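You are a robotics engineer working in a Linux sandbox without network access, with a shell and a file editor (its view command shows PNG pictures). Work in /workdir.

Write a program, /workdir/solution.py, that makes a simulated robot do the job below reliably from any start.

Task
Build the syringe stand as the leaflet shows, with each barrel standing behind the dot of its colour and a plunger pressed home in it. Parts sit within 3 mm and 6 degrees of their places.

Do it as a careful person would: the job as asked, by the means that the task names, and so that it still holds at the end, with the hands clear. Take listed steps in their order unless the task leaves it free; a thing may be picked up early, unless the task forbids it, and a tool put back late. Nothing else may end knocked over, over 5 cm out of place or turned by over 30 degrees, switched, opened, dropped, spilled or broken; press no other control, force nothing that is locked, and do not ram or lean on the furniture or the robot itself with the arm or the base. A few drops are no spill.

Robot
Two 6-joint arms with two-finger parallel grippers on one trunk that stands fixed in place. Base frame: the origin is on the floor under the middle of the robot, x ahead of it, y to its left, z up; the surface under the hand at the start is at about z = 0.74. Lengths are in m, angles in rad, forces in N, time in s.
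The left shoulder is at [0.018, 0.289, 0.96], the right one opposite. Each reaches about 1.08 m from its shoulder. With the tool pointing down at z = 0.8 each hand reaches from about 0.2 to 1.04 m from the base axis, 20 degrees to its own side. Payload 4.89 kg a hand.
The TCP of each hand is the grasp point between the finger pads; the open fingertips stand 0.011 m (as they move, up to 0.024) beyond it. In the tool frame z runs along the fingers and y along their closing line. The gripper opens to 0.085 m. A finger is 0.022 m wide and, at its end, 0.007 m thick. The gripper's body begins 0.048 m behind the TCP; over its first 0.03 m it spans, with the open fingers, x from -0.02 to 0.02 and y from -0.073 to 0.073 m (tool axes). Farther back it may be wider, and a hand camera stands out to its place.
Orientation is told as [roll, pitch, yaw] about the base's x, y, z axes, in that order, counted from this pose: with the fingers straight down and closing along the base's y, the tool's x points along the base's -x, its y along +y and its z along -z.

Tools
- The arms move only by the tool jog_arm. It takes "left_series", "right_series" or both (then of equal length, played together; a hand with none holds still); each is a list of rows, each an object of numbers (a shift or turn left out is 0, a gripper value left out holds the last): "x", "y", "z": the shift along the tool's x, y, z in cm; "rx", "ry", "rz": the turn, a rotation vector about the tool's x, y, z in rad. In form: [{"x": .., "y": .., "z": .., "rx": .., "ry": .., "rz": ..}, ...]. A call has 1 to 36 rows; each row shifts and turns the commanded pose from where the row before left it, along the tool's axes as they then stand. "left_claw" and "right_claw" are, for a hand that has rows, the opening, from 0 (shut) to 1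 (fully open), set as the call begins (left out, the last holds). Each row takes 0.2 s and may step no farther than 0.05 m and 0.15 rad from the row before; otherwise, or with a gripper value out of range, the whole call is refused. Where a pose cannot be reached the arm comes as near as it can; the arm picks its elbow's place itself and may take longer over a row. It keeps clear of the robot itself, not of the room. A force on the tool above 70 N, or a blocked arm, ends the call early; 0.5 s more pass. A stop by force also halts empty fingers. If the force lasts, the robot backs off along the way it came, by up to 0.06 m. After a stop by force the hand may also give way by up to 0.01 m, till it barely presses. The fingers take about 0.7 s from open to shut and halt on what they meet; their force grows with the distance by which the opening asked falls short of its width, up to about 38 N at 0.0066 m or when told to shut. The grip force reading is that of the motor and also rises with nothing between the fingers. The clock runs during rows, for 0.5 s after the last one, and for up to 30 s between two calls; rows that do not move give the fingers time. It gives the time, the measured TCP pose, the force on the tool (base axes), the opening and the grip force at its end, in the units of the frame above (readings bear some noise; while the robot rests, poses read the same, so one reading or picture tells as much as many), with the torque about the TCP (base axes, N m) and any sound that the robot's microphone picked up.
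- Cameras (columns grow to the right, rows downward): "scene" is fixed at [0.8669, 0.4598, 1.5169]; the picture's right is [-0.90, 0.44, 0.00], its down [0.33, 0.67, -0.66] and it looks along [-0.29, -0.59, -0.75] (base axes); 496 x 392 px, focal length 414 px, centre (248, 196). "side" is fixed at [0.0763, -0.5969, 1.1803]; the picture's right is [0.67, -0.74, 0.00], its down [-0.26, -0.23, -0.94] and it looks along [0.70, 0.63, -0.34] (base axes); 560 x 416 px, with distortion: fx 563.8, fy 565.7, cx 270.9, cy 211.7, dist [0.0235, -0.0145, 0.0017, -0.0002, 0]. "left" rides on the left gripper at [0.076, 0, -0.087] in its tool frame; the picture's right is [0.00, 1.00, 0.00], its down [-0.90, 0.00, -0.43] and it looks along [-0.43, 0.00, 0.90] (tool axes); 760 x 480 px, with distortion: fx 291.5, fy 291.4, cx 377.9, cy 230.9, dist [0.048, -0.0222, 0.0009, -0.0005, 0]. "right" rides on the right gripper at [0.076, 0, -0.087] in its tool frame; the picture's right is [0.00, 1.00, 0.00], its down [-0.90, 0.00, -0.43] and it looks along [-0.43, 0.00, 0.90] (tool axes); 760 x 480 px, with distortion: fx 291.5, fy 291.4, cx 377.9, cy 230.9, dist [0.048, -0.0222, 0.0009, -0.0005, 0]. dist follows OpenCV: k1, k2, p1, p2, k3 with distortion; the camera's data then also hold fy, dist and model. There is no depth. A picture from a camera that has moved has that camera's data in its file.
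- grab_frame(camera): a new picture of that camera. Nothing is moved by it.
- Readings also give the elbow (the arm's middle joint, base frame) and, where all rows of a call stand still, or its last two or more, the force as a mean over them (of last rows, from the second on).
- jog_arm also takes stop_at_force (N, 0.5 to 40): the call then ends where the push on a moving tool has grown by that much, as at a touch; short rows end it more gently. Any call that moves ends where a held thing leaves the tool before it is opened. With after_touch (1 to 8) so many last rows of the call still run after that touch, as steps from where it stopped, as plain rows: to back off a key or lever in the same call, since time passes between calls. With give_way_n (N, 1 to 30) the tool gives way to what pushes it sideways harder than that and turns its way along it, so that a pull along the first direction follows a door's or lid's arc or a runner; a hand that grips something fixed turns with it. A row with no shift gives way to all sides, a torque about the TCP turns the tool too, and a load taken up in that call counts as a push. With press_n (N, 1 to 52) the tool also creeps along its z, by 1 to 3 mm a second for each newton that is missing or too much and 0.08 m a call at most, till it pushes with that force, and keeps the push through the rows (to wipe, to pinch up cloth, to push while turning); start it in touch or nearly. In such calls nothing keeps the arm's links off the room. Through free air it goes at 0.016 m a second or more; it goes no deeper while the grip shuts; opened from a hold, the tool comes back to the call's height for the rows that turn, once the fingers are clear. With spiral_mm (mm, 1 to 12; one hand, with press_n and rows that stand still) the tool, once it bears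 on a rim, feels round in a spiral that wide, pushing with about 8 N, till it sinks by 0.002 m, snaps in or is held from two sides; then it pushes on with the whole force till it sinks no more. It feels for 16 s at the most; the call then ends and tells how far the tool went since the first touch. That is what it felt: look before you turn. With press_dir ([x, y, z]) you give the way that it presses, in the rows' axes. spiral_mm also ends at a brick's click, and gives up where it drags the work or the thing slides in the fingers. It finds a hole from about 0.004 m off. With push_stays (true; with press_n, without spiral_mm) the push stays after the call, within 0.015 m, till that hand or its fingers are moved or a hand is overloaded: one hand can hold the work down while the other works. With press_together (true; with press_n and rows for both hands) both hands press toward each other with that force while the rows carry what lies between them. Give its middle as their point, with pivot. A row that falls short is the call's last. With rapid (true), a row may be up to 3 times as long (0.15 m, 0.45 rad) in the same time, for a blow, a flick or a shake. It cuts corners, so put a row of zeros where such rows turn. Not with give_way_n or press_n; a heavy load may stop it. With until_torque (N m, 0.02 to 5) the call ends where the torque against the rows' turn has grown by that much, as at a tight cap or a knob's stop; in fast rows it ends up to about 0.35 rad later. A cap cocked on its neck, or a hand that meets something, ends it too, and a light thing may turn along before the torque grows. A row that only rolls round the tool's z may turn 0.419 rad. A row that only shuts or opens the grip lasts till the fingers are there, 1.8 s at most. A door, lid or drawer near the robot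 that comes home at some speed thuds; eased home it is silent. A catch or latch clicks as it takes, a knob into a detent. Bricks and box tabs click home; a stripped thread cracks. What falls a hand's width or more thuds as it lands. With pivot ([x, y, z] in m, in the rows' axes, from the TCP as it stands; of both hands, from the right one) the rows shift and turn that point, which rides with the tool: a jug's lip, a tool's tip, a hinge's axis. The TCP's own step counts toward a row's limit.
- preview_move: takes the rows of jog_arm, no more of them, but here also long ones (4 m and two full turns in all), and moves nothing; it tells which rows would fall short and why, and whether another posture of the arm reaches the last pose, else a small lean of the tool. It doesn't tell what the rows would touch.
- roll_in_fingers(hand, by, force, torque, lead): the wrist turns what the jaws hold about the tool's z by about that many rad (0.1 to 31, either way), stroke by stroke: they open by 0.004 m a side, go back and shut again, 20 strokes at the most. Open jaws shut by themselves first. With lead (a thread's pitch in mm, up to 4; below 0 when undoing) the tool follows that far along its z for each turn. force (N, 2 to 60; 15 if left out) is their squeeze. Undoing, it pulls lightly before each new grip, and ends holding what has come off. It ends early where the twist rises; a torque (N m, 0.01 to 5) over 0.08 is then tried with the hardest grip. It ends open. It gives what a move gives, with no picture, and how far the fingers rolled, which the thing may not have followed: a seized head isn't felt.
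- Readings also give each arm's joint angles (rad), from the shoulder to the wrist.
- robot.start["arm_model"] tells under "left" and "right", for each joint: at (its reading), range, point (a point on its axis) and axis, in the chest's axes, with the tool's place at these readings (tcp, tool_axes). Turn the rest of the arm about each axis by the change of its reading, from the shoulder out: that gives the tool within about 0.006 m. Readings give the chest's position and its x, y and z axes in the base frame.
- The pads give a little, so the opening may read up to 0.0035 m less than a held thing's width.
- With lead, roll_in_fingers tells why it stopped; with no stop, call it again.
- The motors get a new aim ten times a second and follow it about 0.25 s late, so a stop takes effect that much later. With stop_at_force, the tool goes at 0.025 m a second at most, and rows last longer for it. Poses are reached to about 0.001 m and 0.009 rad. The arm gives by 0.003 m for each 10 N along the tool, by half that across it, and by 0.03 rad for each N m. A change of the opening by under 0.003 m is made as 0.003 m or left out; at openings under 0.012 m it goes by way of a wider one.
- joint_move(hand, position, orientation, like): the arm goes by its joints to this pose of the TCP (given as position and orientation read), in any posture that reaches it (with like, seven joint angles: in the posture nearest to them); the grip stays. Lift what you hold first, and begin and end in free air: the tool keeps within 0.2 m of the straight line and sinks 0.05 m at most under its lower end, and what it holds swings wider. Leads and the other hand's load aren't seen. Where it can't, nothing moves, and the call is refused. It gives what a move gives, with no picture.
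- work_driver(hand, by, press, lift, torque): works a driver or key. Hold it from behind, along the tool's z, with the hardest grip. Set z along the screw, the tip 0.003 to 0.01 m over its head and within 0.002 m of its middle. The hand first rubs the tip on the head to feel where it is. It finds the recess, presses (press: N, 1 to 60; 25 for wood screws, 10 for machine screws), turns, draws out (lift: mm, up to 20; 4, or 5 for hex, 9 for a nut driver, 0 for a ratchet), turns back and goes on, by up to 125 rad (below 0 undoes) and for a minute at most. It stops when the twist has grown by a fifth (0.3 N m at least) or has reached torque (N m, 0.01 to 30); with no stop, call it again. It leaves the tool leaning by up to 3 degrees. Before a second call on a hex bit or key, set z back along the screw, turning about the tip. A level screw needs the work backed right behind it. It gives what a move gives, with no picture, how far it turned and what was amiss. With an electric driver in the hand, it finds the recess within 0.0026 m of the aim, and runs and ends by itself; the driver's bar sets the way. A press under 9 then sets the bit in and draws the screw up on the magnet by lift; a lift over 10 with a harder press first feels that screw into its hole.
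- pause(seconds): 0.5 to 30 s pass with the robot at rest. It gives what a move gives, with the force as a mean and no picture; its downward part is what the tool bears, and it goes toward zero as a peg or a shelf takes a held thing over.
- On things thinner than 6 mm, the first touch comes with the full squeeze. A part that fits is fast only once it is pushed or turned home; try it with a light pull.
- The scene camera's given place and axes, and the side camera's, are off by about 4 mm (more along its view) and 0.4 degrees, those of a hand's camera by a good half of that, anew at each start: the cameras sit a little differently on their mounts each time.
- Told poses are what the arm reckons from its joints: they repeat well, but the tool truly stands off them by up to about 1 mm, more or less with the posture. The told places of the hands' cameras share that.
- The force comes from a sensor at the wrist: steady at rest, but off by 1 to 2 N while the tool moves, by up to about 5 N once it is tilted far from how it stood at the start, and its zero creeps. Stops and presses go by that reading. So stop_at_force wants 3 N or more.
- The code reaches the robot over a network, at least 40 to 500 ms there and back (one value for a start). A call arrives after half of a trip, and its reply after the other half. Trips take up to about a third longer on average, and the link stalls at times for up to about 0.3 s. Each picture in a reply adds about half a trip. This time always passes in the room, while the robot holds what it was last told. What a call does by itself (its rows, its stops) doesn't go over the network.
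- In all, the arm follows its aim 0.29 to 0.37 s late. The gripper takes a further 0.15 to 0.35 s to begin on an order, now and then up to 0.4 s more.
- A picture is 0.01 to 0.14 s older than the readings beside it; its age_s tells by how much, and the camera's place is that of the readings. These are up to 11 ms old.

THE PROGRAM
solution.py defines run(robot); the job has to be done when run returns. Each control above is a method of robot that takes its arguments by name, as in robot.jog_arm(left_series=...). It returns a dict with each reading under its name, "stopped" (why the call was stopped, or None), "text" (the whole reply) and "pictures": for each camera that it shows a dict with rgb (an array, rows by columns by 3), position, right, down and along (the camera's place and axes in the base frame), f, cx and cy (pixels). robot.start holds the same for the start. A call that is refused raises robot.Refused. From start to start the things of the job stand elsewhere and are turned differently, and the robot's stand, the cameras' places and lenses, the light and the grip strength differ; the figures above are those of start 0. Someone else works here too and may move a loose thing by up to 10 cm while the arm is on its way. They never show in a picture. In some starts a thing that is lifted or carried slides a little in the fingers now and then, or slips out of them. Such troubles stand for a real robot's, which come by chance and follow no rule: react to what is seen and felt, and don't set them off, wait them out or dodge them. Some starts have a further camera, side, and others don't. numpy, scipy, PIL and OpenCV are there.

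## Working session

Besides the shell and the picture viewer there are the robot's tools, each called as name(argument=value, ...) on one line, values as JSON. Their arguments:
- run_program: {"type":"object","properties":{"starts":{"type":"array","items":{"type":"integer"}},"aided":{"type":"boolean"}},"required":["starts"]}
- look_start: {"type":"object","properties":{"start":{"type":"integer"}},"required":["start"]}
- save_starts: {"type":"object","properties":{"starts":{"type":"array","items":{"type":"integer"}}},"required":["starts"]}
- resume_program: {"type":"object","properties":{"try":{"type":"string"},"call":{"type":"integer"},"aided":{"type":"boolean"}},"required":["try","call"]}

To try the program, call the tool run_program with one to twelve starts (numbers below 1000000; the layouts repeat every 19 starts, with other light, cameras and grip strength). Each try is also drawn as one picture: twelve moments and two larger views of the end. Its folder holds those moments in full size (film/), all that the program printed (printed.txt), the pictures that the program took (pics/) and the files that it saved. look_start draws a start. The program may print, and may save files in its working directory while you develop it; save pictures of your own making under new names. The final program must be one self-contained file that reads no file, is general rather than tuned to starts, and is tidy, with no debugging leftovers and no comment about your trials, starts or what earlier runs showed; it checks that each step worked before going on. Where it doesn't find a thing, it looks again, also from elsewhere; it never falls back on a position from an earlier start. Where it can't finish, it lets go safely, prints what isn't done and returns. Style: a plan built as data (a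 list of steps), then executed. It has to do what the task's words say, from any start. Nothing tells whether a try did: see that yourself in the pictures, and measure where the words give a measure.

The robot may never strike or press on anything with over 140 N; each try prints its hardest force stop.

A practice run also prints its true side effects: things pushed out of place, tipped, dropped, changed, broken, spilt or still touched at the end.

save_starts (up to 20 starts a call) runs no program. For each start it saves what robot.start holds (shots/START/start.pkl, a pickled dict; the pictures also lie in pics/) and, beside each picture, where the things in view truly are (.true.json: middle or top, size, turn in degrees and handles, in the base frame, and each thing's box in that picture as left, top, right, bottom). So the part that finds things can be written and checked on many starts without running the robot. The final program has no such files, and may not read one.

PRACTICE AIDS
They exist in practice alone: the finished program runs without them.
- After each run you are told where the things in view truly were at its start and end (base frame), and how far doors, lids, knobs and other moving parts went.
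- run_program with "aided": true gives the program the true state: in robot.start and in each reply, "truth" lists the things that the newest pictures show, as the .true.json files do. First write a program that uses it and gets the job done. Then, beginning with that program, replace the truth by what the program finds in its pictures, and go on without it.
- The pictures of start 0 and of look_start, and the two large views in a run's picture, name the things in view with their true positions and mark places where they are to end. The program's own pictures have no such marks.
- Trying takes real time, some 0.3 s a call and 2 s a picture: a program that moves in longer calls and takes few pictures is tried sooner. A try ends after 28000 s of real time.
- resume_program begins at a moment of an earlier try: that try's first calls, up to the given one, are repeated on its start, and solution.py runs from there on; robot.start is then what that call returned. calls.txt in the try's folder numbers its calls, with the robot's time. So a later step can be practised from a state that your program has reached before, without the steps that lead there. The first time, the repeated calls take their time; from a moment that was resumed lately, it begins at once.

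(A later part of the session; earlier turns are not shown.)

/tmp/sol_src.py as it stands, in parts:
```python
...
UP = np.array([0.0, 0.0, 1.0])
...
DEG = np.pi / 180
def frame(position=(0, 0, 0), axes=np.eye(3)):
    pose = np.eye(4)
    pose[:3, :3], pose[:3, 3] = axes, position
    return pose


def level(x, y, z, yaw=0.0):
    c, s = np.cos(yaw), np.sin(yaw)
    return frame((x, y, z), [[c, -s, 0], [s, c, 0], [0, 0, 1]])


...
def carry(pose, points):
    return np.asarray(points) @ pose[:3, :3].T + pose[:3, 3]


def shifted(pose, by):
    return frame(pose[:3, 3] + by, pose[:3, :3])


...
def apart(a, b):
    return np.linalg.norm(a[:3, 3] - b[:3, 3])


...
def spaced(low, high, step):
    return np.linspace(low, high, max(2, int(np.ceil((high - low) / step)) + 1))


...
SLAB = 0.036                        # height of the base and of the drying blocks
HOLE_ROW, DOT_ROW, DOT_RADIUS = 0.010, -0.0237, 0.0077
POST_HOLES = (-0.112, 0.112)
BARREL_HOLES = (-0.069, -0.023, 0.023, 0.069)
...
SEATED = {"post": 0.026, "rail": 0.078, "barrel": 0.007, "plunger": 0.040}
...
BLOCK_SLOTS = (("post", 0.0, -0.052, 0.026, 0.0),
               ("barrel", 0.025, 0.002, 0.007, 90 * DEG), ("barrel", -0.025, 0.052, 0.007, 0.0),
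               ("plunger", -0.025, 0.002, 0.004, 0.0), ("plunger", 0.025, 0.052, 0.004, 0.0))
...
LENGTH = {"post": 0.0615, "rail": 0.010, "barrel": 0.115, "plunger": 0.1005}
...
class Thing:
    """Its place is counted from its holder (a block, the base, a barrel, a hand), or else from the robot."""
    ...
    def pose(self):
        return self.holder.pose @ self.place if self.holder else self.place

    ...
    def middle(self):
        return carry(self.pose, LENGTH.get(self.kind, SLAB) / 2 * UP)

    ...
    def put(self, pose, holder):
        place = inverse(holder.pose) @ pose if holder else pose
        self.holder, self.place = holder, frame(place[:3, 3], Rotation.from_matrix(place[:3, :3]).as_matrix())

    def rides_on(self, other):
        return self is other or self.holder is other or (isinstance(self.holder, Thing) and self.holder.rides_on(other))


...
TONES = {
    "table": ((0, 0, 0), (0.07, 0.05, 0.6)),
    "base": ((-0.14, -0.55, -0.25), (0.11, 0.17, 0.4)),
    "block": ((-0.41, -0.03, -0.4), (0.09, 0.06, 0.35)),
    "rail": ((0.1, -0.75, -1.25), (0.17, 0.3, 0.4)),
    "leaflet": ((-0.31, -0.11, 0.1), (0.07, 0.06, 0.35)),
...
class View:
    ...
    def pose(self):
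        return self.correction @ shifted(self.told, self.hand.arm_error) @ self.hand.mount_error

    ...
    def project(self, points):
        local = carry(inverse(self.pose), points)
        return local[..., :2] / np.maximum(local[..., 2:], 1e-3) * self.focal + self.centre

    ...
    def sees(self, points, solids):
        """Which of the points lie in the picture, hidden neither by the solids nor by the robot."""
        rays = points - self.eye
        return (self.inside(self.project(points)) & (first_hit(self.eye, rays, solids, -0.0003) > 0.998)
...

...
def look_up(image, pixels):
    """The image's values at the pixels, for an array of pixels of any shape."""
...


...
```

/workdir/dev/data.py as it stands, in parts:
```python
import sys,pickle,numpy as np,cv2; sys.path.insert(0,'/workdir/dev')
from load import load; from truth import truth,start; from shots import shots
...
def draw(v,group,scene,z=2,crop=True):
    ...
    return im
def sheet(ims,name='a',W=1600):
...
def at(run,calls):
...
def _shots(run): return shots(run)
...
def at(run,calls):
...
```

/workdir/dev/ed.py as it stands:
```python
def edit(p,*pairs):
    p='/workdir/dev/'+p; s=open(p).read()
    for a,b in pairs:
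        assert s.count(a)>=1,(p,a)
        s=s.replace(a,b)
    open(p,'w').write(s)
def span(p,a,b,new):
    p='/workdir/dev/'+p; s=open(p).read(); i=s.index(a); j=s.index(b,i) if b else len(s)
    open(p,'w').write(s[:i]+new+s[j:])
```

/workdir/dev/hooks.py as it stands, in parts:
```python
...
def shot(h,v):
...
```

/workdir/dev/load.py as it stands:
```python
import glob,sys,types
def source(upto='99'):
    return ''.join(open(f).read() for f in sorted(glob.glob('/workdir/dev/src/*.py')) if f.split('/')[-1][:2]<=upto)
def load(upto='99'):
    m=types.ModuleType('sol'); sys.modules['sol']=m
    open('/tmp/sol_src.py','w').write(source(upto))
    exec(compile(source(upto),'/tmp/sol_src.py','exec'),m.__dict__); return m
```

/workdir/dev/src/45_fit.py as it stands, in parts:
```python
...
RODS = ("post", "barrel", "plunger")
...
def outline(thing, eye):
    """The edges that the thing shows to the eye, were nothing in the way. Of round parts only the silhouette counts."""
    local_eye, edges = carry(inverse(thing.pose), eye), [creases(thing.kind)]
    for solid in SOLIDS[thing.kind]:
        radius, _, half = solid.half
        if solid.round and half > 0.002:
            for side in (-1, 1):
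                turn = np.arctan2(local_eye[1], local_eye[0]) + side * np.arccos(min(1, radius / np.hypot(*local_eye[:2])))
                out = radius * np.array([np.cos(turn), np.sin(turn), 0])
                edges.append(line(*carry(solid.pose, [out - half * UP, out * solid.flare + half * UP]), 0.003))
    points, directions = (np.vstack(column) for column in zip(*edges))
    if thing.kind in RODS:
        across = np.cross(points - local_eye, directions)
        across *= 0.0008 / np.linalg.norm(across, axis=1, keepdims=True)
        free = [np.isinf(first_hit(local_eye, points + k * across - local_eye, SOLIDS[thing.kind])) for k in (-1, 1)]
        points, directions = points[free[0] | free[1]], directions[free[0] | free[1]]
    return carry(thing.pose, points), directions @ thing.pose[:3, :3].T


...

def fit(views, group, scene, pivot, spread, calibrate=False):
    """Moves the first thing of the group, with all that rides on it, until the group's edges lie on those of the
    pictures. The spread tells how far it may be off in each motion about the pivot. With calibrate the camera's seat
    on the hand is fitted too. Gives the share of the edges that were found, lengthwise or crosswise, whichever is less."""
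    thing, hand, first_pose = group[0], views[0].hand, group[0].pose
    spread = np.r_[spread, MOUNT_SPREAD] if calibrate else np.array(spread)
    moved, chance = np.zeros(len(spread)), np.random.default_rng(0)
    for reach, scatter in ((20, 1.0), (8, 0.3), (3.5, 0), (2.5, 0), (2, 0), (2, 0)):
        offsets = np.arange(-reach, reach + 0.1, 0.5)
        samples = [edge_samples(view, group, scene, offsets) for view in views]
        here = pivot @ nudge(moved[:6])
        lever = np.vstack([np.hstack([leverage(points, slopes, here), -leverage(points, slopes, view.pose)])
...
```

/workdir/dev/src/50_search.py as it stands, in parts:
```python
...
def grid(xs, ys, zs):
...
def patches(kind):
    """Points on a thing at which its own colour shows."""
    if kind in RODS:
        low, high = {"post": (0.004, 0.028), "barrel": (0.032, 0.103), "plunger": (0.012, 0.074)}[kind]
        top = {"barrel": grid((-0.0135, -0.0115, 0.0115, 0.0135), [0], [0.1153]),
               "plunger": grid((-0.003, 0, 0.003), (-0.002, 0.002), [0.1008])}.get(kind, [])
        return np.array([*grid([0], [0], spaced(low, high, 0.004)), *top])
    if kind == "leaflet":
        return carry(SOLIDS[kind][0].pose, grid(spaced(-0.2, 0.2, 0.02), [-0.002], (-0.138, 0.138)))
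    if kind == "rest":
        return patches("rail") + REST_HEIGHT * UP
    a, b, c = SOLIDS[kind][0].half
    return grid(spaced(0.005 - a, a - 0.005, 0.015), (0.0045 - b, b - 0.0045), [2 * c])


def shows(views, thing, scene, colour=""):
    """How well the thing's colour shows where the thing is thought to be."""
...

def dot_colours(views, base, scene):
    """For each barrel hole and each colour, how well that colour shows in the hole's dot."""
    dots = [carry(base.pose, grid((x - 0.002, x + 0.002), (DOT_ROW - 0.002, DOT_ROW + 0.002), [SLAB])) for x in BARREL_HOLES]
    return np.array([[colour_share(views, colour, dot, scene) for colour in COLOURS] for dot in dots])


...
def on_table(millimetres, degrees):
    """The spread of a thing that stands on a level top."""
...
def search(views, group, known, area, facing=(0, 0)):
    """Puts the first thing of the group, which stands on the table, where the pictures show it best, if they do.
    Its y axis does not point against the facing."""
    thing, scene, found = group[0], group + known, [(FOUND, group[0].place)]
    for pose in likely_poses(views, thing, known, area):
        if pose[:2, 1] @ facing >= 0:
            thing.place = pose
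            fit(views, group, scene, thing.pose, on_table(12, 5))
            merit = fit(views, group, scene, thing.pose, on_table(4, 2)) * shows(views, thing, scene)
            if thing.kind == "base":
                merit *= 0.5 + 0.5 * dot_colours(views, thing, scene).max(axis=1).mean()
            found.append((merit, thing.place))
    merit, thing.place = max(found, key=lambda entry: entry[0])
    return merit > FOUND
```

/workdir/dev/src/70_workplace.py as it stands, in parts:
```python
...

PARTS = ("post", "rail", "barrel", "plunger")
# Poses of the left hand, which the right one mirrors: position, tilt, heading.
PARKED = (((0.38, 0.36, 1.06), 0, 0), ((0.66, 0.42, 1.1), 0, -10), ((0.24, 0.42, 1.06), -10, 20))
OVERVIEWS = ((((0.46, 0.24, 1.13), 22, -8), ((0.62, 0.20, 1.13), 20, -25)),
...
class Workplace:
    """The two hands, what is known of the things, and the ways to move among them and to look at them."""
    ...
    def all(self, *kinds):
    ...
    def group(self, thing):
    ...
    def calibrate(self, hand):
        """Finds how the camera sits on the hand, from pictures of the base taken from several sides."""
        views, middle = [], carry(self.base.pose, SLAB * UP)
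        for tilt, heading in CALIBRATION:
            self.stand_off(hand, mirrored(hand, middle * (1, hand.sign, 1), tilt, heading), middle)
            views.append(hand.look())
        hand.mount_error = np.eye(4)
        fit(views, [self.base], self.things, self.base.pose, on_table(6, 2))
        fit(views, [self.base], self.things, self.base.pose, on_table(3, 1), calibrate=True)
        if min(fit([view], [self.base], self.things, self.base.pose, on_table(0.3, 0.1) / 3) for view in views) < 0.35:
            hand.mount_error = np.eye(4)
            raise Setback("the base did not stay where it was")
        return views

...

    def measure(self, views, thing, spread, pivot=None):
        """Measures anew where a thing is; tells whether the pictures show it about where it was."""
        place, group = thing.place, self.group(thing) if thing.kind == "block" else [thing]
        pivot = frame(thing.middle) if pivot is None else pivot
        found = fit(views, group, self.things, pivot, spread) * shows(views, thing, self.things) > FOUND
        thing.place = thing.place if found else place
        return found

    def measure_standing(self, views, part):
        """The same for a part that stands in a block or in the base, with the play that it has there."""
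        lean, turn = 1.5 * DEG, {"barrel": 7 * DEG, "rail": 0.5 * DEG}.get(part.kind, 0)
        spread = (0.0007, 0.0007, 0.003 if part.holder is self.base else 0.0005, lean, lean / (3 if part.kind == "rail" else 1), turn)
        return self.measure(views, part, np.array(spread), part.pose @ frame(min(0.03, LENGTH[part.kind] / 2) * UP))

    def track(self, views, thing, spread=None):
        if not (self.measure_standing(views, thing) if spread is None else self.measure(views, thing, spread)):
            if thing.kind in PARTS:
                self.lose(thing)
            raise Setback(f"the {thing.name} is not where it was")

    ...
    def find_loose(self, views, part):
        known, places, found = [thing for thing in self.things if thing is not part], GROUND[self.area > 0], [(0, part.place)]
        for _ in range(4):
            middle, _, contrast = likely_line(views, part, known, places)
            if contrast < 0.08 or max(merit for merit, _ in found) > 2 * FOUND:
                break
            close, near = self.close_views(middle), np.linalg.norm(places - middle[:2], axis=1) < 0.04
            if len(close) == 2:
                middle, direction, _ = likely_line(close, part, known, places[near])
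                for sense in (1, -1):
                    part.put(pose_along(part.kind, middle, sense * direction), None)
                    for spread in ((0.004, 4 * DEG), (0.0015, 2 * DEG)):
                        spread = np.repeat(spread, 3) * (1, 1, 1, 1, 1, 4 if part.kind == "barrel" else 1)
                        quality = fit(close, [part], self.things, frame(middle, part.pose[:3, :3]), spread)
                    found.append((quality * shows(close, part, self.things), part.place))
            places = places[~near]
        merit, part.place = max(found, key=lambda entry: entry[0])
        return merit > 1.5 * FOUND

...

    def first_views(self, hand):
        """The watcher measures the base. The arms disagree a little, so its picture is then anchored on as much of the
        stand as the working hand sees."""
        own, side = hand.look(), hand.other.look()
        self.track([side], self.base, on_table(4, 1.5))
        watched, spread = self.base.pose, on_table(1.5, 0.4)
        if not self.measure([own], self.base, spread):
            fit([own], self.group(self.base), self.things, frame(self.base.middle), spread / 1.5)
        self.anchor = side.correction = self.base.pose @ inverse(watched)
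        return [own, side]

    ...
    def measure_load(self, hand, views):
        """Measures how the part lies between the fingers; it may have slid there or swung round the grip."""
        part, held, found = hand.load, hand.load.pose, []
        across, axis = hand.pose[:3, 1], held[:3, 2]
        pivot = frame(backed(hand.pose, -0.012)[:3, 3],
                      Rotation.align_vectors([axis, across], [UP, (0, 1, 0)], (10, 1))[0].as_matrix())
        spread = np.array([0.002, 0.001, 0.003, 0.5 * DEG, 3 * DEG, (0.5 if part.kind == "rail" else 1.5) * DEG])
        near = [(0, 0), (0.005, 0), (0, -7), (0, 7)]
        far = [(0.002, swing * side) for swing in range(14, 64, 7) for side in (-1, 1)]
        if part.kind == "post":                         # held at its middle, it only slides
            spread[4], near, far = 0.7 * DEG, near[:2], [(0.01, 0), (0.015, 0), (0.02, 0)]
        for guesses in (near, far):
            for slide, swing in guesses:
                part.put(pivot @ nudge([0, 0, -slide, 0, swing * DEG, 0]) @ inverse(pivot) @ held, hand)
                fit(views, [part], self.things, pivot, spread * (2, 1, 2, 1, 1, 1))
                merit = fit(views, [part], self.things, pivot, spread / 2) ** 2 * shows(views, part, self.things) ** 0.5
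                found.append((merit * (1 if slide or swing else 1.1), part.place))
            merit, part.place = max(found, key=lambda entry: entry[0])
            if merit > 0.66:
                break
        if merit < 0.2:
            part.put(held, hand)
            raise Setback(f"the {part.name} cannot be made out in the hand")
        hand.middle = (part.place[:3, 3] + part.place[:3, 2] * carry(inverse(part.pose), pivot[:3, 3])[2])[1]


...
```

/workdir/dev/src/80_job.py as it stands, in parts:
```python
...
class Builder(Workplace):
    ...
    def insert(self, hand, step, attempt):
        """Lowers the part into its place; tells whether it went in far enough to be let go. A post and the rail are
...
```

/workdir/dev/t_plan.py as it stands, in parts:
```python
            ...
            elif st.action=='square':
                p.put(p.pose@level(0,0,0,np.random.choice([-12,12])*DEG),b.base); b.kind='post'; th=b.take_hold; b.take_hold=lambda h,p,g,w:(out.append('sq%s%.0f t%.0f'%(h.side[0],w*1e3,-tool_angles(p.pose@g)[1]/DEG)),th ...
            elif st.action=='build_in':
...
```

View /workdir/view/a.png

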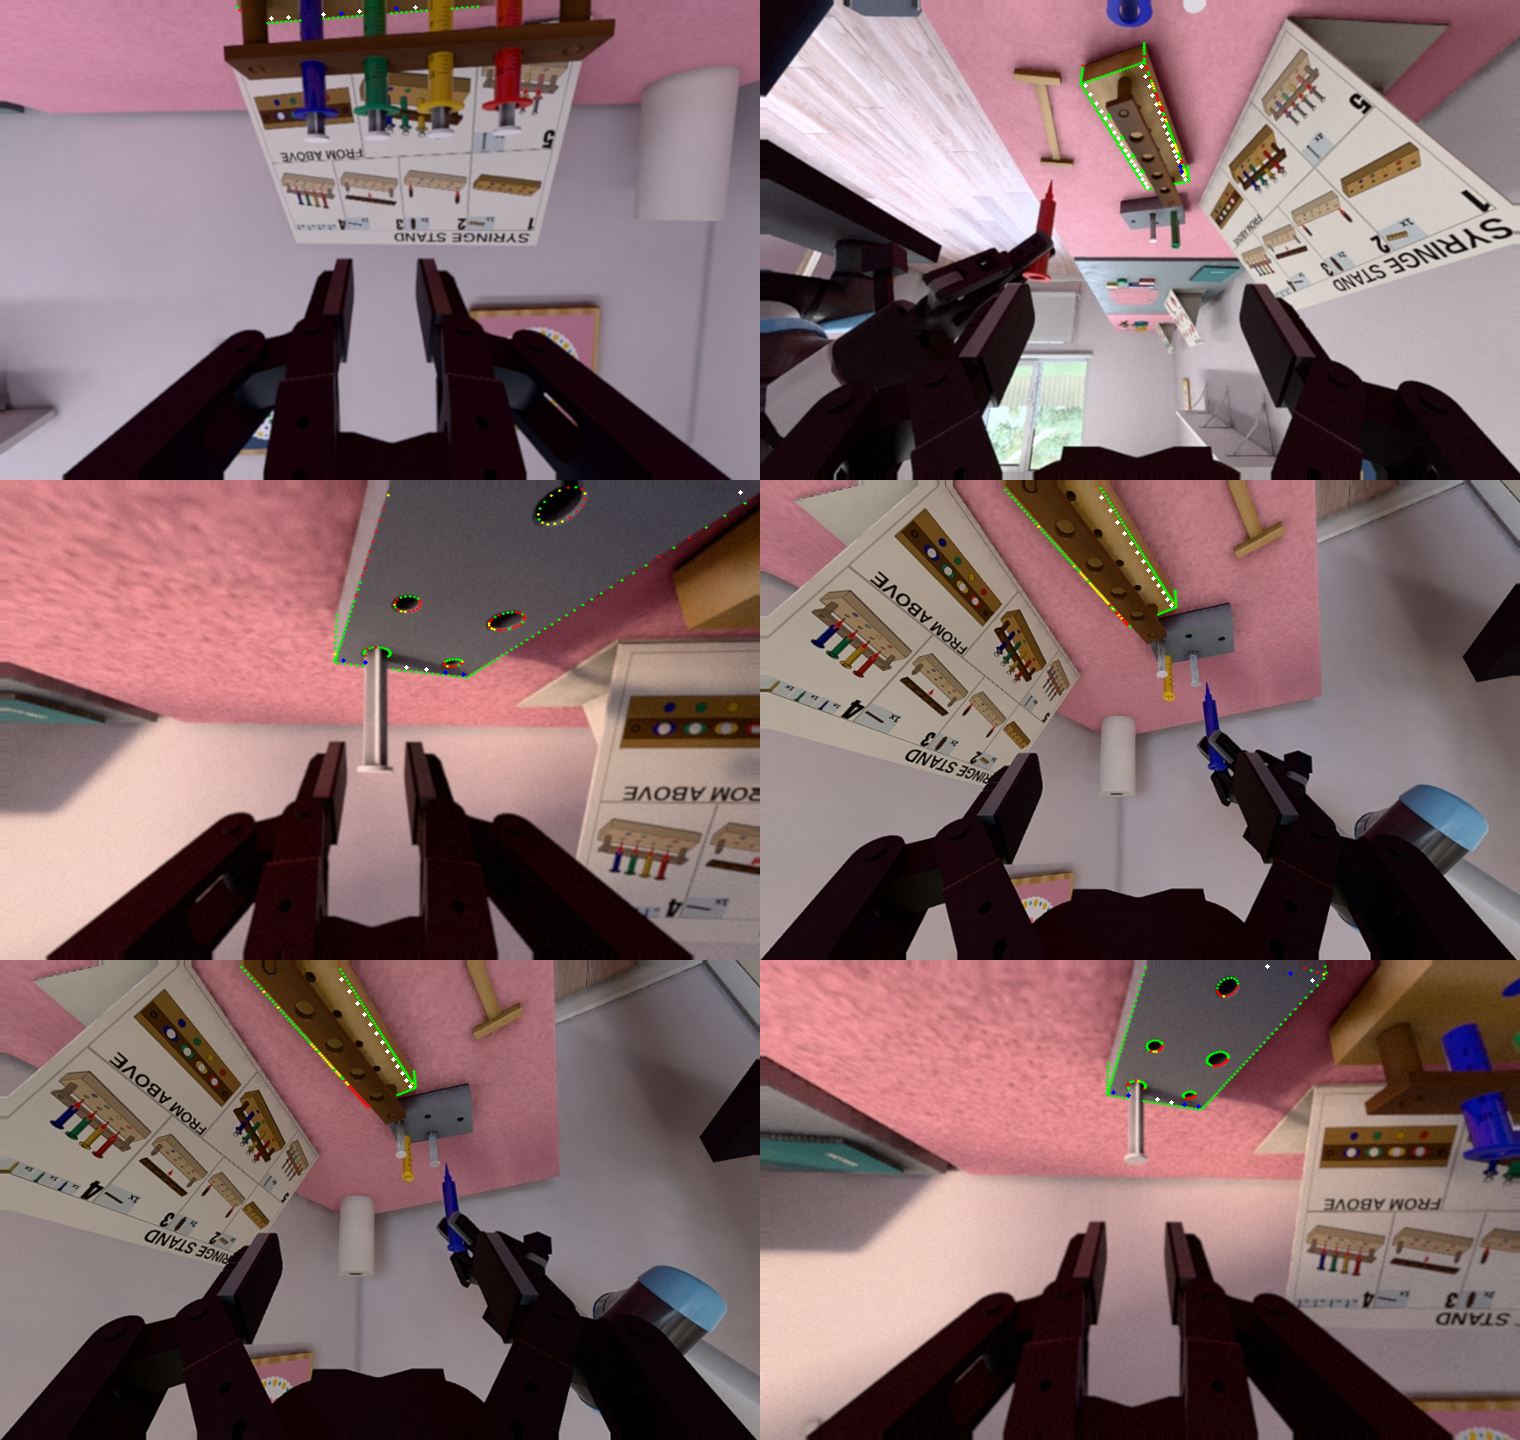

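```bash
cd /workdir/dev; cat > /tmp/e.py <<'E'
import sys; sys.path.insert(0,'/workdir/dev')
from ed import *
edit('src/45_fit.py',
 ('def fit(views, group, scene, pivot, spread, calibrate=False):','def fit(views, group, scene, pivot, spread, calibrate=False, strict=False):'),
 ('Gives the share of the edges that were found, lengthwise or crosswise, whichever is less."""','Gives the share of the edges that were found; with strict, that of the lengthwise or\n    the crosswise ones, whichever is less."""'),
 ('    if thing.kind in RODS:\n        return matched.mean()','    if thing.kind in RODS or not strict:\n        return matched.mean()'))
edit('src/50_search.py',
 ('merit = fit(views, group, scene, thing.pose, on_table(4, 2)) * shows','merit = fit(views, group, scene, thing.pose, on_table(4, 2), strict=True) * shows'),
 ('    return grid(spaced(0.005 - a, a - 0.005, 0.015), (0.0045 - b, b - 0.0045), [2 * c])',
  '''    if kind == "block":
        return grid((-0.041, -0.009, 0.009, 0.041), (-0.066, -0.04, -0.02, 0.027, 0.066), [SLAB])
    return grid(spaced(0.005 - a, a - 0.005, 0.015), (0.0045 - b, b - 0.0045), [2 * c])'''))
edit('src/70_workplace.py',
 ('on_table(0.3, 0.1) / 3) for view','on_table(0.3, 0.1) / 3, strict=True) for view'),
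 ('frame(middle, part.pose[:3, :3]), spread)','frame(middle, part.pose[:3, :3]), spread, strict=True)'),
 ('pivot, spread / 2) ** 2','pivot, spread / 2, strict=True) ** 2'))
E
python /tmp/e.py; cat > t_track.py <<'E'
import os; os.environ['UPTO']='99'
from data import *
import data
rng=np.random.default_rng(0); out=[]
for run in sys.argv[2:]:
    S=data._shots(run)
    for a,b in zip(S,S[1:]):
        tag=b['tag']
        if tag.endswith('take_hold'): calls=(b['call'],)
        elif tag.endswith('first_views') and b['call']==a['call']+1: calls=(b['call'],)
        elif tag.endswith('press'): calls=(b['call'],)
        else: continue
        V,th=at(run,calls); v=V[0]
        if tag.endswith('take_hold') and 'square' not in tag:
            c=[t for t in th if t.kind in('block','rail') and not(t.kind=='rail' and t.holder is th[0])]; t=min(c,key=lambda t:np.linalg.norm(t.middle[:2]-v.hand.pose[:2,3]-.1*v.hand.pose[:2,2]))
            if 'rail' in b['step']: t=[t for t in th if t.kind=='rail'][0]
            elif t.kind=='rail': continue
        else: t=th[0]
        g=[t]+[o for o in th if o is not t and o.rides_on(t)]; P=t.pose; row=[]
        for k in range(3):
            d=rng.uniform(.015,.1)*(k>0); an=rng.uniform(0,7)
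            t.put(shifted(P,d*np.array([np.cos(an),np.sin(an),0]))@level(0,0,0,rng.normal()*.1*(k>1)),t.holder)
            q=fit(V,g,th,frame(t.middle),on_table(4,1.5)); row.append((q,shows(V,t,th),apart(t.pose,P)*1e3))
        out.append((run,calls,tag.split('/')[-1],t.kind,np.array(row)))
pickle.dump(out,open('/tmp/track%s.pkl'%sys.argv[1],'wb'))
E
time (python t_track.py 1 019_start12 019_start4 019_start0 & python t_track.py 2 019_start5 019_start6 019_start3; wait)
cat > /tmp/b.py <<'E'
import pickle,numpy as np
O=pickle.load(open('/tmp/track1.pkl','rb'))+pickle.load(open('/tmp/track2.pkl','rb'))
for kind in('base','block','rail'):
    o=[x for x in O if x[3]==kind]; R=np.array([x[4] for x in o]); print(kind,len(o))
    for k in np.argsort(R[:,0,0]*R[:,0,1]**.5)[:7]: print('  true',o[k][:3],np.round(R[k,0],2))
    B=R[:,1:].reshape(-1,3); B=B[B[:,2]>6]
    print('  moved q',np.round(np.sort(B[:,0])[::-1][:10],2)); print('  moved',np.round(B[np.argsort(-B[:,0]*B[:,1]**.5)[:6]],2).tolist()); print('  true shifts',np.round(np.sort(R[:,0,2])[::-1][:8],1))
E
python /tmp/b.py
```

```text
base 111
  true ('019_start12', (416,), 'take_hold') [0.85 0.28 0.4 ]
  true ('019_start12', (455,), 'take_hold') [0.85 0.34 0.34]
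  true ('019_start12', (429,), 'take_hold') [0.82 0.43 0.61]
  true ('019_start12', (402,), 'take_hold') [0.84 0.41 0.74]
  true ('019_start12', (389,), 'take_hold') [0.83 0.44 0.45]
  true ('019_start5', (430,), 'take_hold') [0.78 0.54 0.15]
  true ('019_start5', (374,), 'first_views') [0.78 0.55 0.62]
  moved q [0.73 0.73 0.73 0.7  0.69 0.68 0.67 0.66 0.64 0.63]
  moved [[0.73, 0.87, 91.7], [0.68, 0.89, 46.1], [0.66, 0.92, 45.92], [0.63, 0.96, 45.52], [0.73, 0.66, 46.53], [0.7, 0.72, 46.63]]
  true shifts [2.  2.  1.6 1.5 1.4 1.3 1.3 1.2]
block 125
  true ('019_start4', (170,), 'take_hold') [0. 0. 0.]
  true ('019_start4', (167,), 'take_hold') [0. 0. 0.]
  true ('019_start4', (264,), 'take_hold') [0. 0. 0.]
  true ('019_start4', (267,), 'take_hold') [0. 0. 0.]
  true ('019_start4', (308,), 'take_hold') [0. 0. 0.]
  true ('019_start4', (311,), 'take_hold') [0. 0. 0.]
  true ('019_start5', (280,), 'take_hold') [0.74 0.78 0.18]
  moved q [0.52 0.5  0.5  0.47 0.46 0.46 0.44 0.43 0.43 0.43]
  moved [[0.52, 0.8, 11.89], [0.44, 0.89, 43.28], [0.46, 0.68, 8.4], [0.4, 0.89, 28.0], [0.4, 0.88, 21.38], [0.42, 0.77, 14.07]]
  true shifts [3.6 3.2 2.7 2.5 2.5 2.3 1.9 1.9]
rail 12
  true ('019_start4', (85,), 'take_hold') [0.92 0.35 1.22]
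  true ('019_start4', (88,), 'take_hold') [0.98 0.35 0.77]
  true ('019_start5', (93,), 'take_hold') [0.96 0.47 1.89]
  true ('019_start0', (88,), 'take_hold') [0.96 0.55 0.73]
  true ('019_start5', (90,), 'take_hold') [0.88 0.71 0.7 ]
  true ('019_start3', (88,), 'take_hold') [0.77 0.92 0.84]
  true ('019_start6', (90,), 'take_hold') [0.92 0.65 0.51]
  moved q [0.72 0.56 0.53 0.5  0.46 0.37 0.33 0.32 0.3  0.29]
  moved [[0.72, 0.89, 47.58], [0.56, 0.92, 75.93], [0.53, 0.46, 20.29], [0.46, 0.53, 47.3], [0.27, 0.48, 18.23], [0.5, 0.05, 35.75]]
  true shifts [1.9 1.5 1.4 1.3 1.2 0.8 0.8 0.7]
real	1m23.774s
user	2m41.535s
sys	0m2.560s
```

```bash
cd /workdir/dev; cat > /tmp/e.py <<'E'
import sys; sys.path.insert(0,'/workdir/dev')
from ed import *
span('src/70_workplace.py','    def measure(','    def track(','''    def measure(self, views, thing, spread, pivot=None):
        """Measures anew where a thing is; tells whether the pictures show it about where it was."""
        place, pivot = thing.place, frame(thing.middle) if pivot is None else pivot
        found = fit(views, self.group(thing), self.things, pivot, spread) * shows(views, thing, self.things) ** 0.25 > STILL_THERE
        thing.place = thing.place if found else place
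        return found

    def measure_standing(self, views, part):
        """The same for a part that stands in a block or in the base, with the play that it has there."""
        built_in = part.holder is self.base
        lean = (0.4 if part.kind == "rail" or part.kind == "plunger" and built_in else 1.5) * DEG
        spread = (0.0007, 0.0007, 0.002 if built_in else 0.0005, lean, lean, {"barrel": 7, "rail": 0.5}.get(part.kind, 0) * DEG)
        return self.measure(views, part, np.array(spread), part.pose @ frame(min(0.03, LENGTH[part.kind] / 2) * UP))

''')
edit('src/70_workplace.py',('PARTS = ("post", "rail", "barrel", "plunger")\n','PARTS = ("post", "rail", "barrel", "plunger")\nSTILL_THERE = 0.52                  # the least merit of a thing that has stayed in its place\n'),
 ('''        watched, spread = self.base.pose, on_table(1.5, 0.4)
        if not self.measure([own], self.base, spread):
            fit([own], self.group(self.base), self.things, frame(self.base.middle), spread / 1.5)
''','''        watched = self.base.pose
        self.measure([own], self.base, on_table(1.5, 0.4))
'''))
E
python /tmp/e.py; cat > t_stand.py <<'E'
import os; os.environ['UPTO']='99'
from data import *
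import data
out=[]; M=sys.modules['sol']; F=[]
_f,_s=M.fit,M.shows
M.fit=lambda *a,**k:(F.append(_f(*a,**k)),F[-1])[1]; M.shows=lambda *a,**k:(F.append(_s(*a,**k)),F[-1])[1]
for run in sys.argv[2:]:
    S=data._shots(run); gone={}
    for a,b in zip(S,S[1:]):
        tag=b['tag']
        if tag!=a['tag'] or b['call']>a['call']+4: continue
        w=Workplace.__new__(Workplace); cases=[]
        if tag.endswith('let_go/views') or tag=='inspect/close_views' or tag=='build_in/take_hold':
            V,th=at(run,(a['call'],b['call'])); w.things,w.base=th,th[0]
        else: continue
        if 'let_go' in tag: V[1].correction=b['anchor']
        kind=b['step'].split()[-1]
        if 'take_hold' in tag:
            p=min([t for t in th if t.kind==kind],key=lambda t:apart(t.pose,b['tool']))
            if not p.holder or p.holder.kind!='block': continue
            w.measure(V[1:],p.holder,on_table(1,.3)); cases=[(p,True)]
            for k,*pl in BLOCK_SLOTS:
                q=Thing(k,level(*pl),p.holder,'red' if k=='barrel' else '')
                if all(apart(q.pose,t.pose)>.012 for t in th): cases.append((q,False))
        else:
            w.measure(V,th[0],on_table(3,1)); inb=[t for t in th[1:] if t.holder is th[0]]
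            cases=[(t,True) for t in inb if t.kind in('barrel','plunger')] if 'inspect' in tag else [(min([t for t in inb if t.kind==kind],key=lambda t:np.linalg.norm(t.pose[:2,3]-b['tool'][:2,3] if 0 else t.pose[:2,3]-a['tool'][:2,3])),True)]
            for k,holes in(('post',POST_HOLES),('rail',(0,)),('barrel',BARREL_HOLES),('plunger',BARREL_HOLES)):
                for x in holes:
                    q=Thing(k,level(x,HOLE_ROW,SEATED[k]),th[0],'blue' if k=='barrel' else '')
                    if all(apart(q.pose,t.pose)>.012 for t in th) and (k==kind or 'inspect' in tag or {'post':'rail','barrel':'plunger'}.get(kind)==k) and np.linalg.norm(q.pose[:2,3]-a['tool'][:2,3])<.16: cases.append((q,False))
        for p,there in cases:
            if not there: th.append(p)
            P=p.pose; w.measure_standing(V,p); out.append((run[4:],b['call'],tag.split('/')[-2 if 'views' in tag else -1],p.kind,there,F[-2],F[-1],(p.pose[2,3]-P[2,3])*1e3))
            if not there: th.remove(p)
pickle.dump(out,open('/tmp/stand%s.pkl'%sys.argv[1],'wb'))
E
time (python t_stand.py 1 019_start12 019_start4 019_start0 018_start1 & python t_stand.py 2 019_start5 019_start6 019_start3 018_start2; wait)
cat > /tmp/b.py <<'E'
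import pickle,numpy as np
O=pickle.load(open('/tmp/stand1.pkl','rb'))+pickle.load(open('/tmp/stand2.pkl','rb'))
for tag in('take_hold','let_go','inspect'):
  for kind in('post','rail','barrel','plunger'):
    for there in(1,0):
        o=sorted([x for x in O if x[2:5]==(tag,kind,there)],key=lambda x:x[5]*x[6]**.25*(2*there-1))
        if o: print(tag,kind,there,len(o),' '.join('%s:%d %.2f/%.2f'%(x[0][5:],x[1],x[5],x[6]) for x in o[:4]))
E
python /tmp/b.py
```

```text
take_hold post 1 16 12:37 0.99/0.70 12:62 0.96/0.83 5:64 0.95/0.91 3:62 0.96/0.91
take_hold post 0 62 2:220 0.24/0.01 5:149 0.23/0.01 5:241 0.20/0.01 5:263 0.19/0.01
take_hold barrel 1 32 0:113 0.82/0.87 5:173 0.89/0.78 5:197 0.94/0.65 4:243 0.94/0.67
take_hold barrel 0 76 6:347 0.59/0.02 1:236 0.46/0.02 2:304 0.36/0.02 12:295 0.31/0.04
take_hold plunger 1 30 5:241 0.70/0.91 5:366 0.78/0.77 12:233 0.74/0.96 5:280 0.82/0.75
take_hold plunger 0 16 3:266 0.31/0.51 2:242 0.29/0.40 1:258 0.23/0.81 5:341 0.20/0.68
let_go post 1 16 3:55 0.91/0.78 12:55 0.97/0.66 6:57 0.95/0.73 4:56 0.98/0.67
let_go rail 1 8 12:106 0.84/0.70 5:111 0.85/0.75 3:107 0.85/0.80 0:107 0.88/0.94
let_go rail 0 16 2:83 0.29/0.34 4:82 0.30/0.23 5:86 0.35/0.10 3:82 0.33/0.13
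let_go barrel 1 31 5:214 0.80/0.57 12:153 0.83/0.63 12:129 0.81/0.75 12:202 0.80/0.80
let_go barrel 0 47 12:153 0.41/0.16 3:129 0.56/0.03 12:129 0.51/0.03 1:157 0.59/0.02
let_go plunger 1 28 12:249 0.27/0.85 12:270 0.28/0.84 2:257 0.33/0.84 3:329 0.36/0.92
let_go plunger 0 165 3:202 0.62/0.44 2:298 0.51/0.82 0:186 0.57/0.40 5:214 0.56/0.44
inspect barrel 1 79 0:216 0.78/0.76 5:425 0.94/0.39 6:418 0.91/0.45 3:362 0.90/0.47
inspect barrel 0 33 1:1214 0.97/0.84 1:1316 0.96/0.83 2:464 0.95/0.85 2:570 0.95/0.84
inspect plunger 1 84 0:358 0.48/0.92 12:385 0.55/0.91 1:978 0.68/0.41 2:738 0.66/0.49
inspect plunger 0 28 3:207 0.47/0.45 1:214 0.41/0.43 1:214 0.39/0.42 5:219 0.35/0.43
real	1m32.980s
user	2m57.498s
sys	0m4.526s
```

```bash
cd /workdir; cat > /tmp/a.py <<'E'
import os; os.environ['UPTO']='99'
import sys; sys.path.insert(0,'/workdir/dev')
from data import *
ims=[]
for run,calls in (('019_start12',(248,249)),('019_start12',(269,270)),('018_start2',(256,257)),('019_start0',(356,358))):
    V,th=at(run,calls); w=Workplace.__new__(Workplace); w.things,w.base=th,th[0]
    if 'let_go' in V[1].shot['tag']: V[1].correction=V[1].shot['anchor']
    w.measure(V,th[0],on_table(3,1))
    P=[t for t in th if t.kind=='plunger' and t.holder is th[0]]; p=min(P,key=lambda t:np.linalg.norm(t.pose[:2,3]-V[0].shot['tool'][:2,3]))
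    print([ (np.round(t.middle,4),[u['centre'] for u in V[0].shot['truth'] if 'plunger' in u['name'] and np.linalg.norm(u['centre']-t.middle)<.01]) for t in [p]])
    for v in V:
        z=8 if np.linalg.norm(v.eye-p.middle)>.2 else 5
        ims.append(draw(v,[p],th,z))
sheet(ims,W=1400)
E
python /tmp/a.py
```

```text
[(array([ 0.9332, -0.0044,  0.8301]), [[0.932, -0.003, 0.832]])]
[(array([ 0.938 , -0.0498,  0.8302]), [[0.937, -0.049, 0.832]])]
[(array([ 0.8551, -0.0114,  0.8306]), [[0.854, -0.009, 0.832]])]
[(array([ 0.7553, -0.0548,  0.8304]), [[0.754, -0.058, 0.83]])]
```

View /workdir/view/a.png

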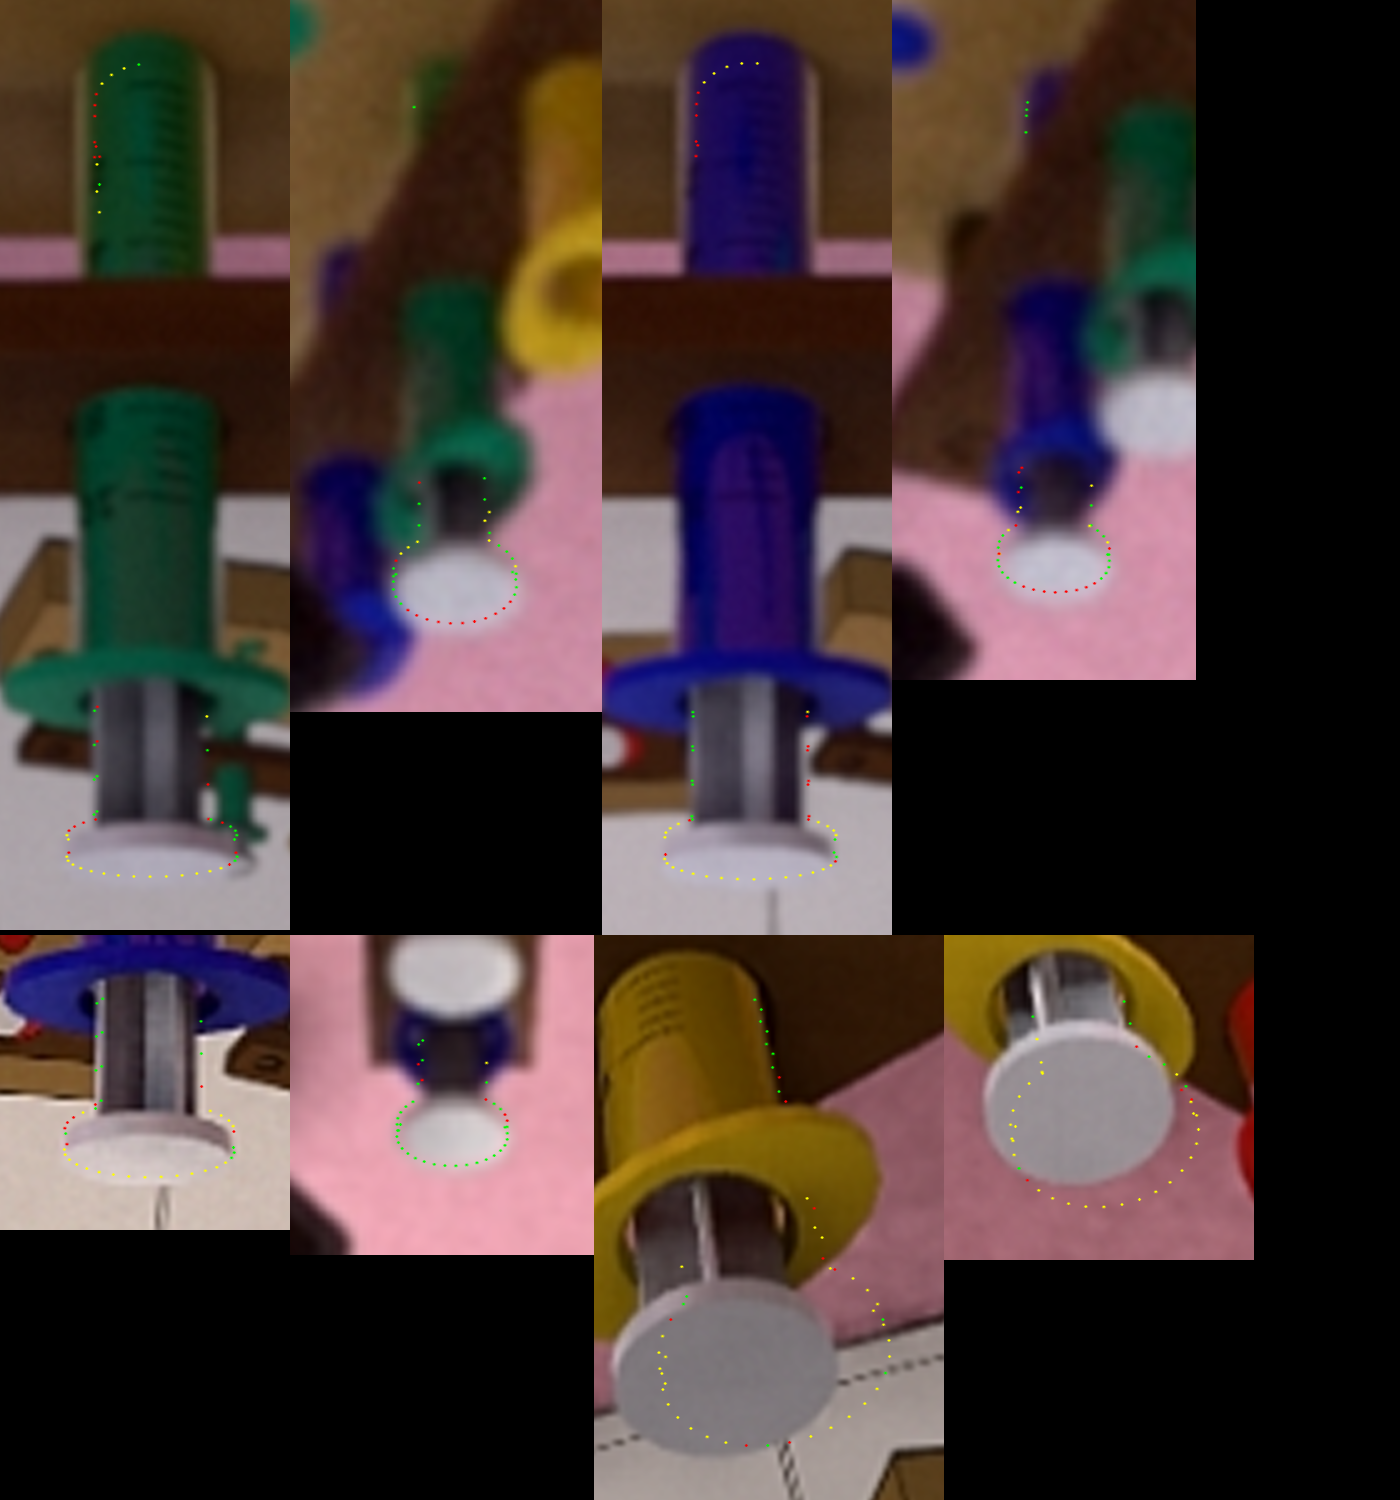

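```bash
cd /workdir/dev; cat > /tmp/e.py <<'E'
import sys; sys.path.insert(0,'/workdir/dev')
from ed import *
edit('src/50_search.py',('def dot_colours(','''def open_bore(views, barrel, scene):
    """Near 1 where the barrel's own hue shows in its mouth, near 0 where a grey plunger covers that."""
    points = carry(barrel.pose, grid((-0.002, 0, 0.002), (-0.002, 0, 0.002), [LENGTH["barrel"] + 0.001]))
    solids = [solid for thing in scene if thing.kind != "plunger" or thing.holder is not barrel for solid in thing.solids]
    grey, hue = (np.array(TONES[colour][0][:2]) for colour in ("plunger", barrel.colour))
    tones = np.vstack([(look_up(view.tones, view.project(points)) - view.hand.table_tone)[view.sees(points, solids)] for view in views])
    return np.median((tones[:, :2] - grey) @ (hue - grey)) / np.sum((hue - grey) ** 2) if len(tones) else np.nan


def dot_colours('''))
E
python /tmp/e.py; cat > t_bore.py <<'E'
import os; os.environ['UPTO']='99'
from data import *
import data
out=[]
for run in sys.argv[2:]:
    S=data._shots(run)
    for a,b in zip(S,S[1:]):
        tag=b['tag']
        if tag!=a['tag'] or b['call']>a['call']+4 or not(tag.endswith('let_go/views') or tag=='inspect/close_views'): continue
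        V,th=at(run,(a['call'],b['call'])); w=Workplace.__new__(Workplace); w.things,w.base=th,th[0]
        if 'let_go' in tag: V[1].correction=b['anchor']
        B=[t for t in th if t.kind=='barrel' and t.holder is th[0]]
        if not B: continue
        w.measure(V,th[0],on_table(3,1))
        if 'let_go' in tag: B=[min(B,key=lambda t:np.linalg.norm(t.pose[:2,3]-carry(a['tool'],(0,0,.05))[:2]))]
        for t in B:
            P=[p for p in th if p.kind=='plunger' and np.linalg.norm(p.pose[:2,3]-t.pose[:2,3])<.008]
            for p in P: p.holder,p.place=t,level(0,0,.033)
            out.append((run[4:],b['call'],tag.split('/')[-2],t.colour,bool(P),open_bore(V,t,th),open_bore(V[:1],t,th),open_bore(V[1:],t,th)))
pickle.dump(out,open('/tmp/bore%s.pkl'%sys.argv[1],'wb'))
E
(python t_bore.py 1 019_start12 019_start4 019_start0 018_start0 & python t_bore.py 2 019_start5 019_start6 019_start3 018_start2; wait)
cat > /tmp/b.py <<'E'
import pickle,numpy as np
O=pickle.load(open('/tmp/bore1.pkl','rb'))+pickle.load(open('/tmp/bore2.pkl','rb'))
for tag in('let_go','inspect'):
  for kind in('red','yellow','green','blue'):
    for there in(1,0):
        o=sorted([x for x in O if x[2:5]==(tag,kind,there)],key=lambda x:-x[5]*(2*there-1))
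        if o: print(tag,kind,there,len(o),' '.join('%s:%d %.2f(%.2f %.2f)'%(x[0][5:],x[1],*x[5:]) for x in o[:3]))
E
python /tmp/b.py
```

```text
let_go red 1 7 6:340 0.18(0.08 0.21) 12:350 0.04(0.05 0.04) 2:319 0.03(0.13 0.01)
let_go red 0 7 0:210 0.55(0.10 1.09) 3:153 0.57(0.14 1.16) 0:162 0.58(0.12 1.06)
let_go yellow 1 7 6:319 0.11(0.02 0.15) 0:304 0.04(0.09 0.03) 2:298 0.04(0.05 0.01)
let_go yellow 0 8 4:260 0.48(0.08 1.01) 3:177 0.91(0.66 1.07) 2:207 0.94(0.67 1.23)
let_go green 1 6 6:364 0.06(0.02 0.07) 12:249 0.03(0.04 0.00) 3:260 0.03(0.03 0.05)
let_go green 0 7 4:236 0.86(0.74 1.04) 5:214 0.90(0.45 1.66) 2:183 1.05(1.11 1.04)
let_go blue 1 7 3:284 0.23(0.24 0.23) 12:270 0.15(0.02 0.36) 0:280 0.13(0.09 0.15)
let_go blue 0 8 4:212 0.47(0.08 0.99) 0:183 0.48(0.08 1.07) 2:156 0.50(0.06 0.99)
inspect red 1 18 6:418 0.03(0.14 -0.04) 12:385 0.02(0.01 0.03) 2:353 -0.01(0.00 -0.02)
inspect red 0 7 2:213 0.60(0.96 0.27) 6:293 0.76(1.16 0.39) 5:219 0.82(1.20 0.53)
inspect yellow 1 9 6:418 0.02(0.05 -0.01) 0:721 0.02(0.03 0.01) 0:587 0.02(0.03 0.01)
inspect yellow 0 7 2:213 0.93(0.86 0.96) 12:208 1.04(0.93 1.48) 3:207 1.26(1.23 1.28)
inspect green 1 13 6:418 0.04(-0.03 0.06) 0:358 0.02(0.00 0.04) 12:385 0.00(0.02 -0.09)
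inspect green 0 6 12:208 0.89(0.83 1.15) 0:216 1.10(1.06 1.15) 3:207 1.58(1.56 1.59)
inspect blue 1 7 2:353 0.15(0.02 0.20) 12:385 0.15(0.04 0.15) 3:362 0.10(0.07 0.16)
inspect blue 0 7 12:208 1.16(1.16 1.16) 0:423 1.18(1.16 1.30) 2:213 1.18(0.93 1.51)
```

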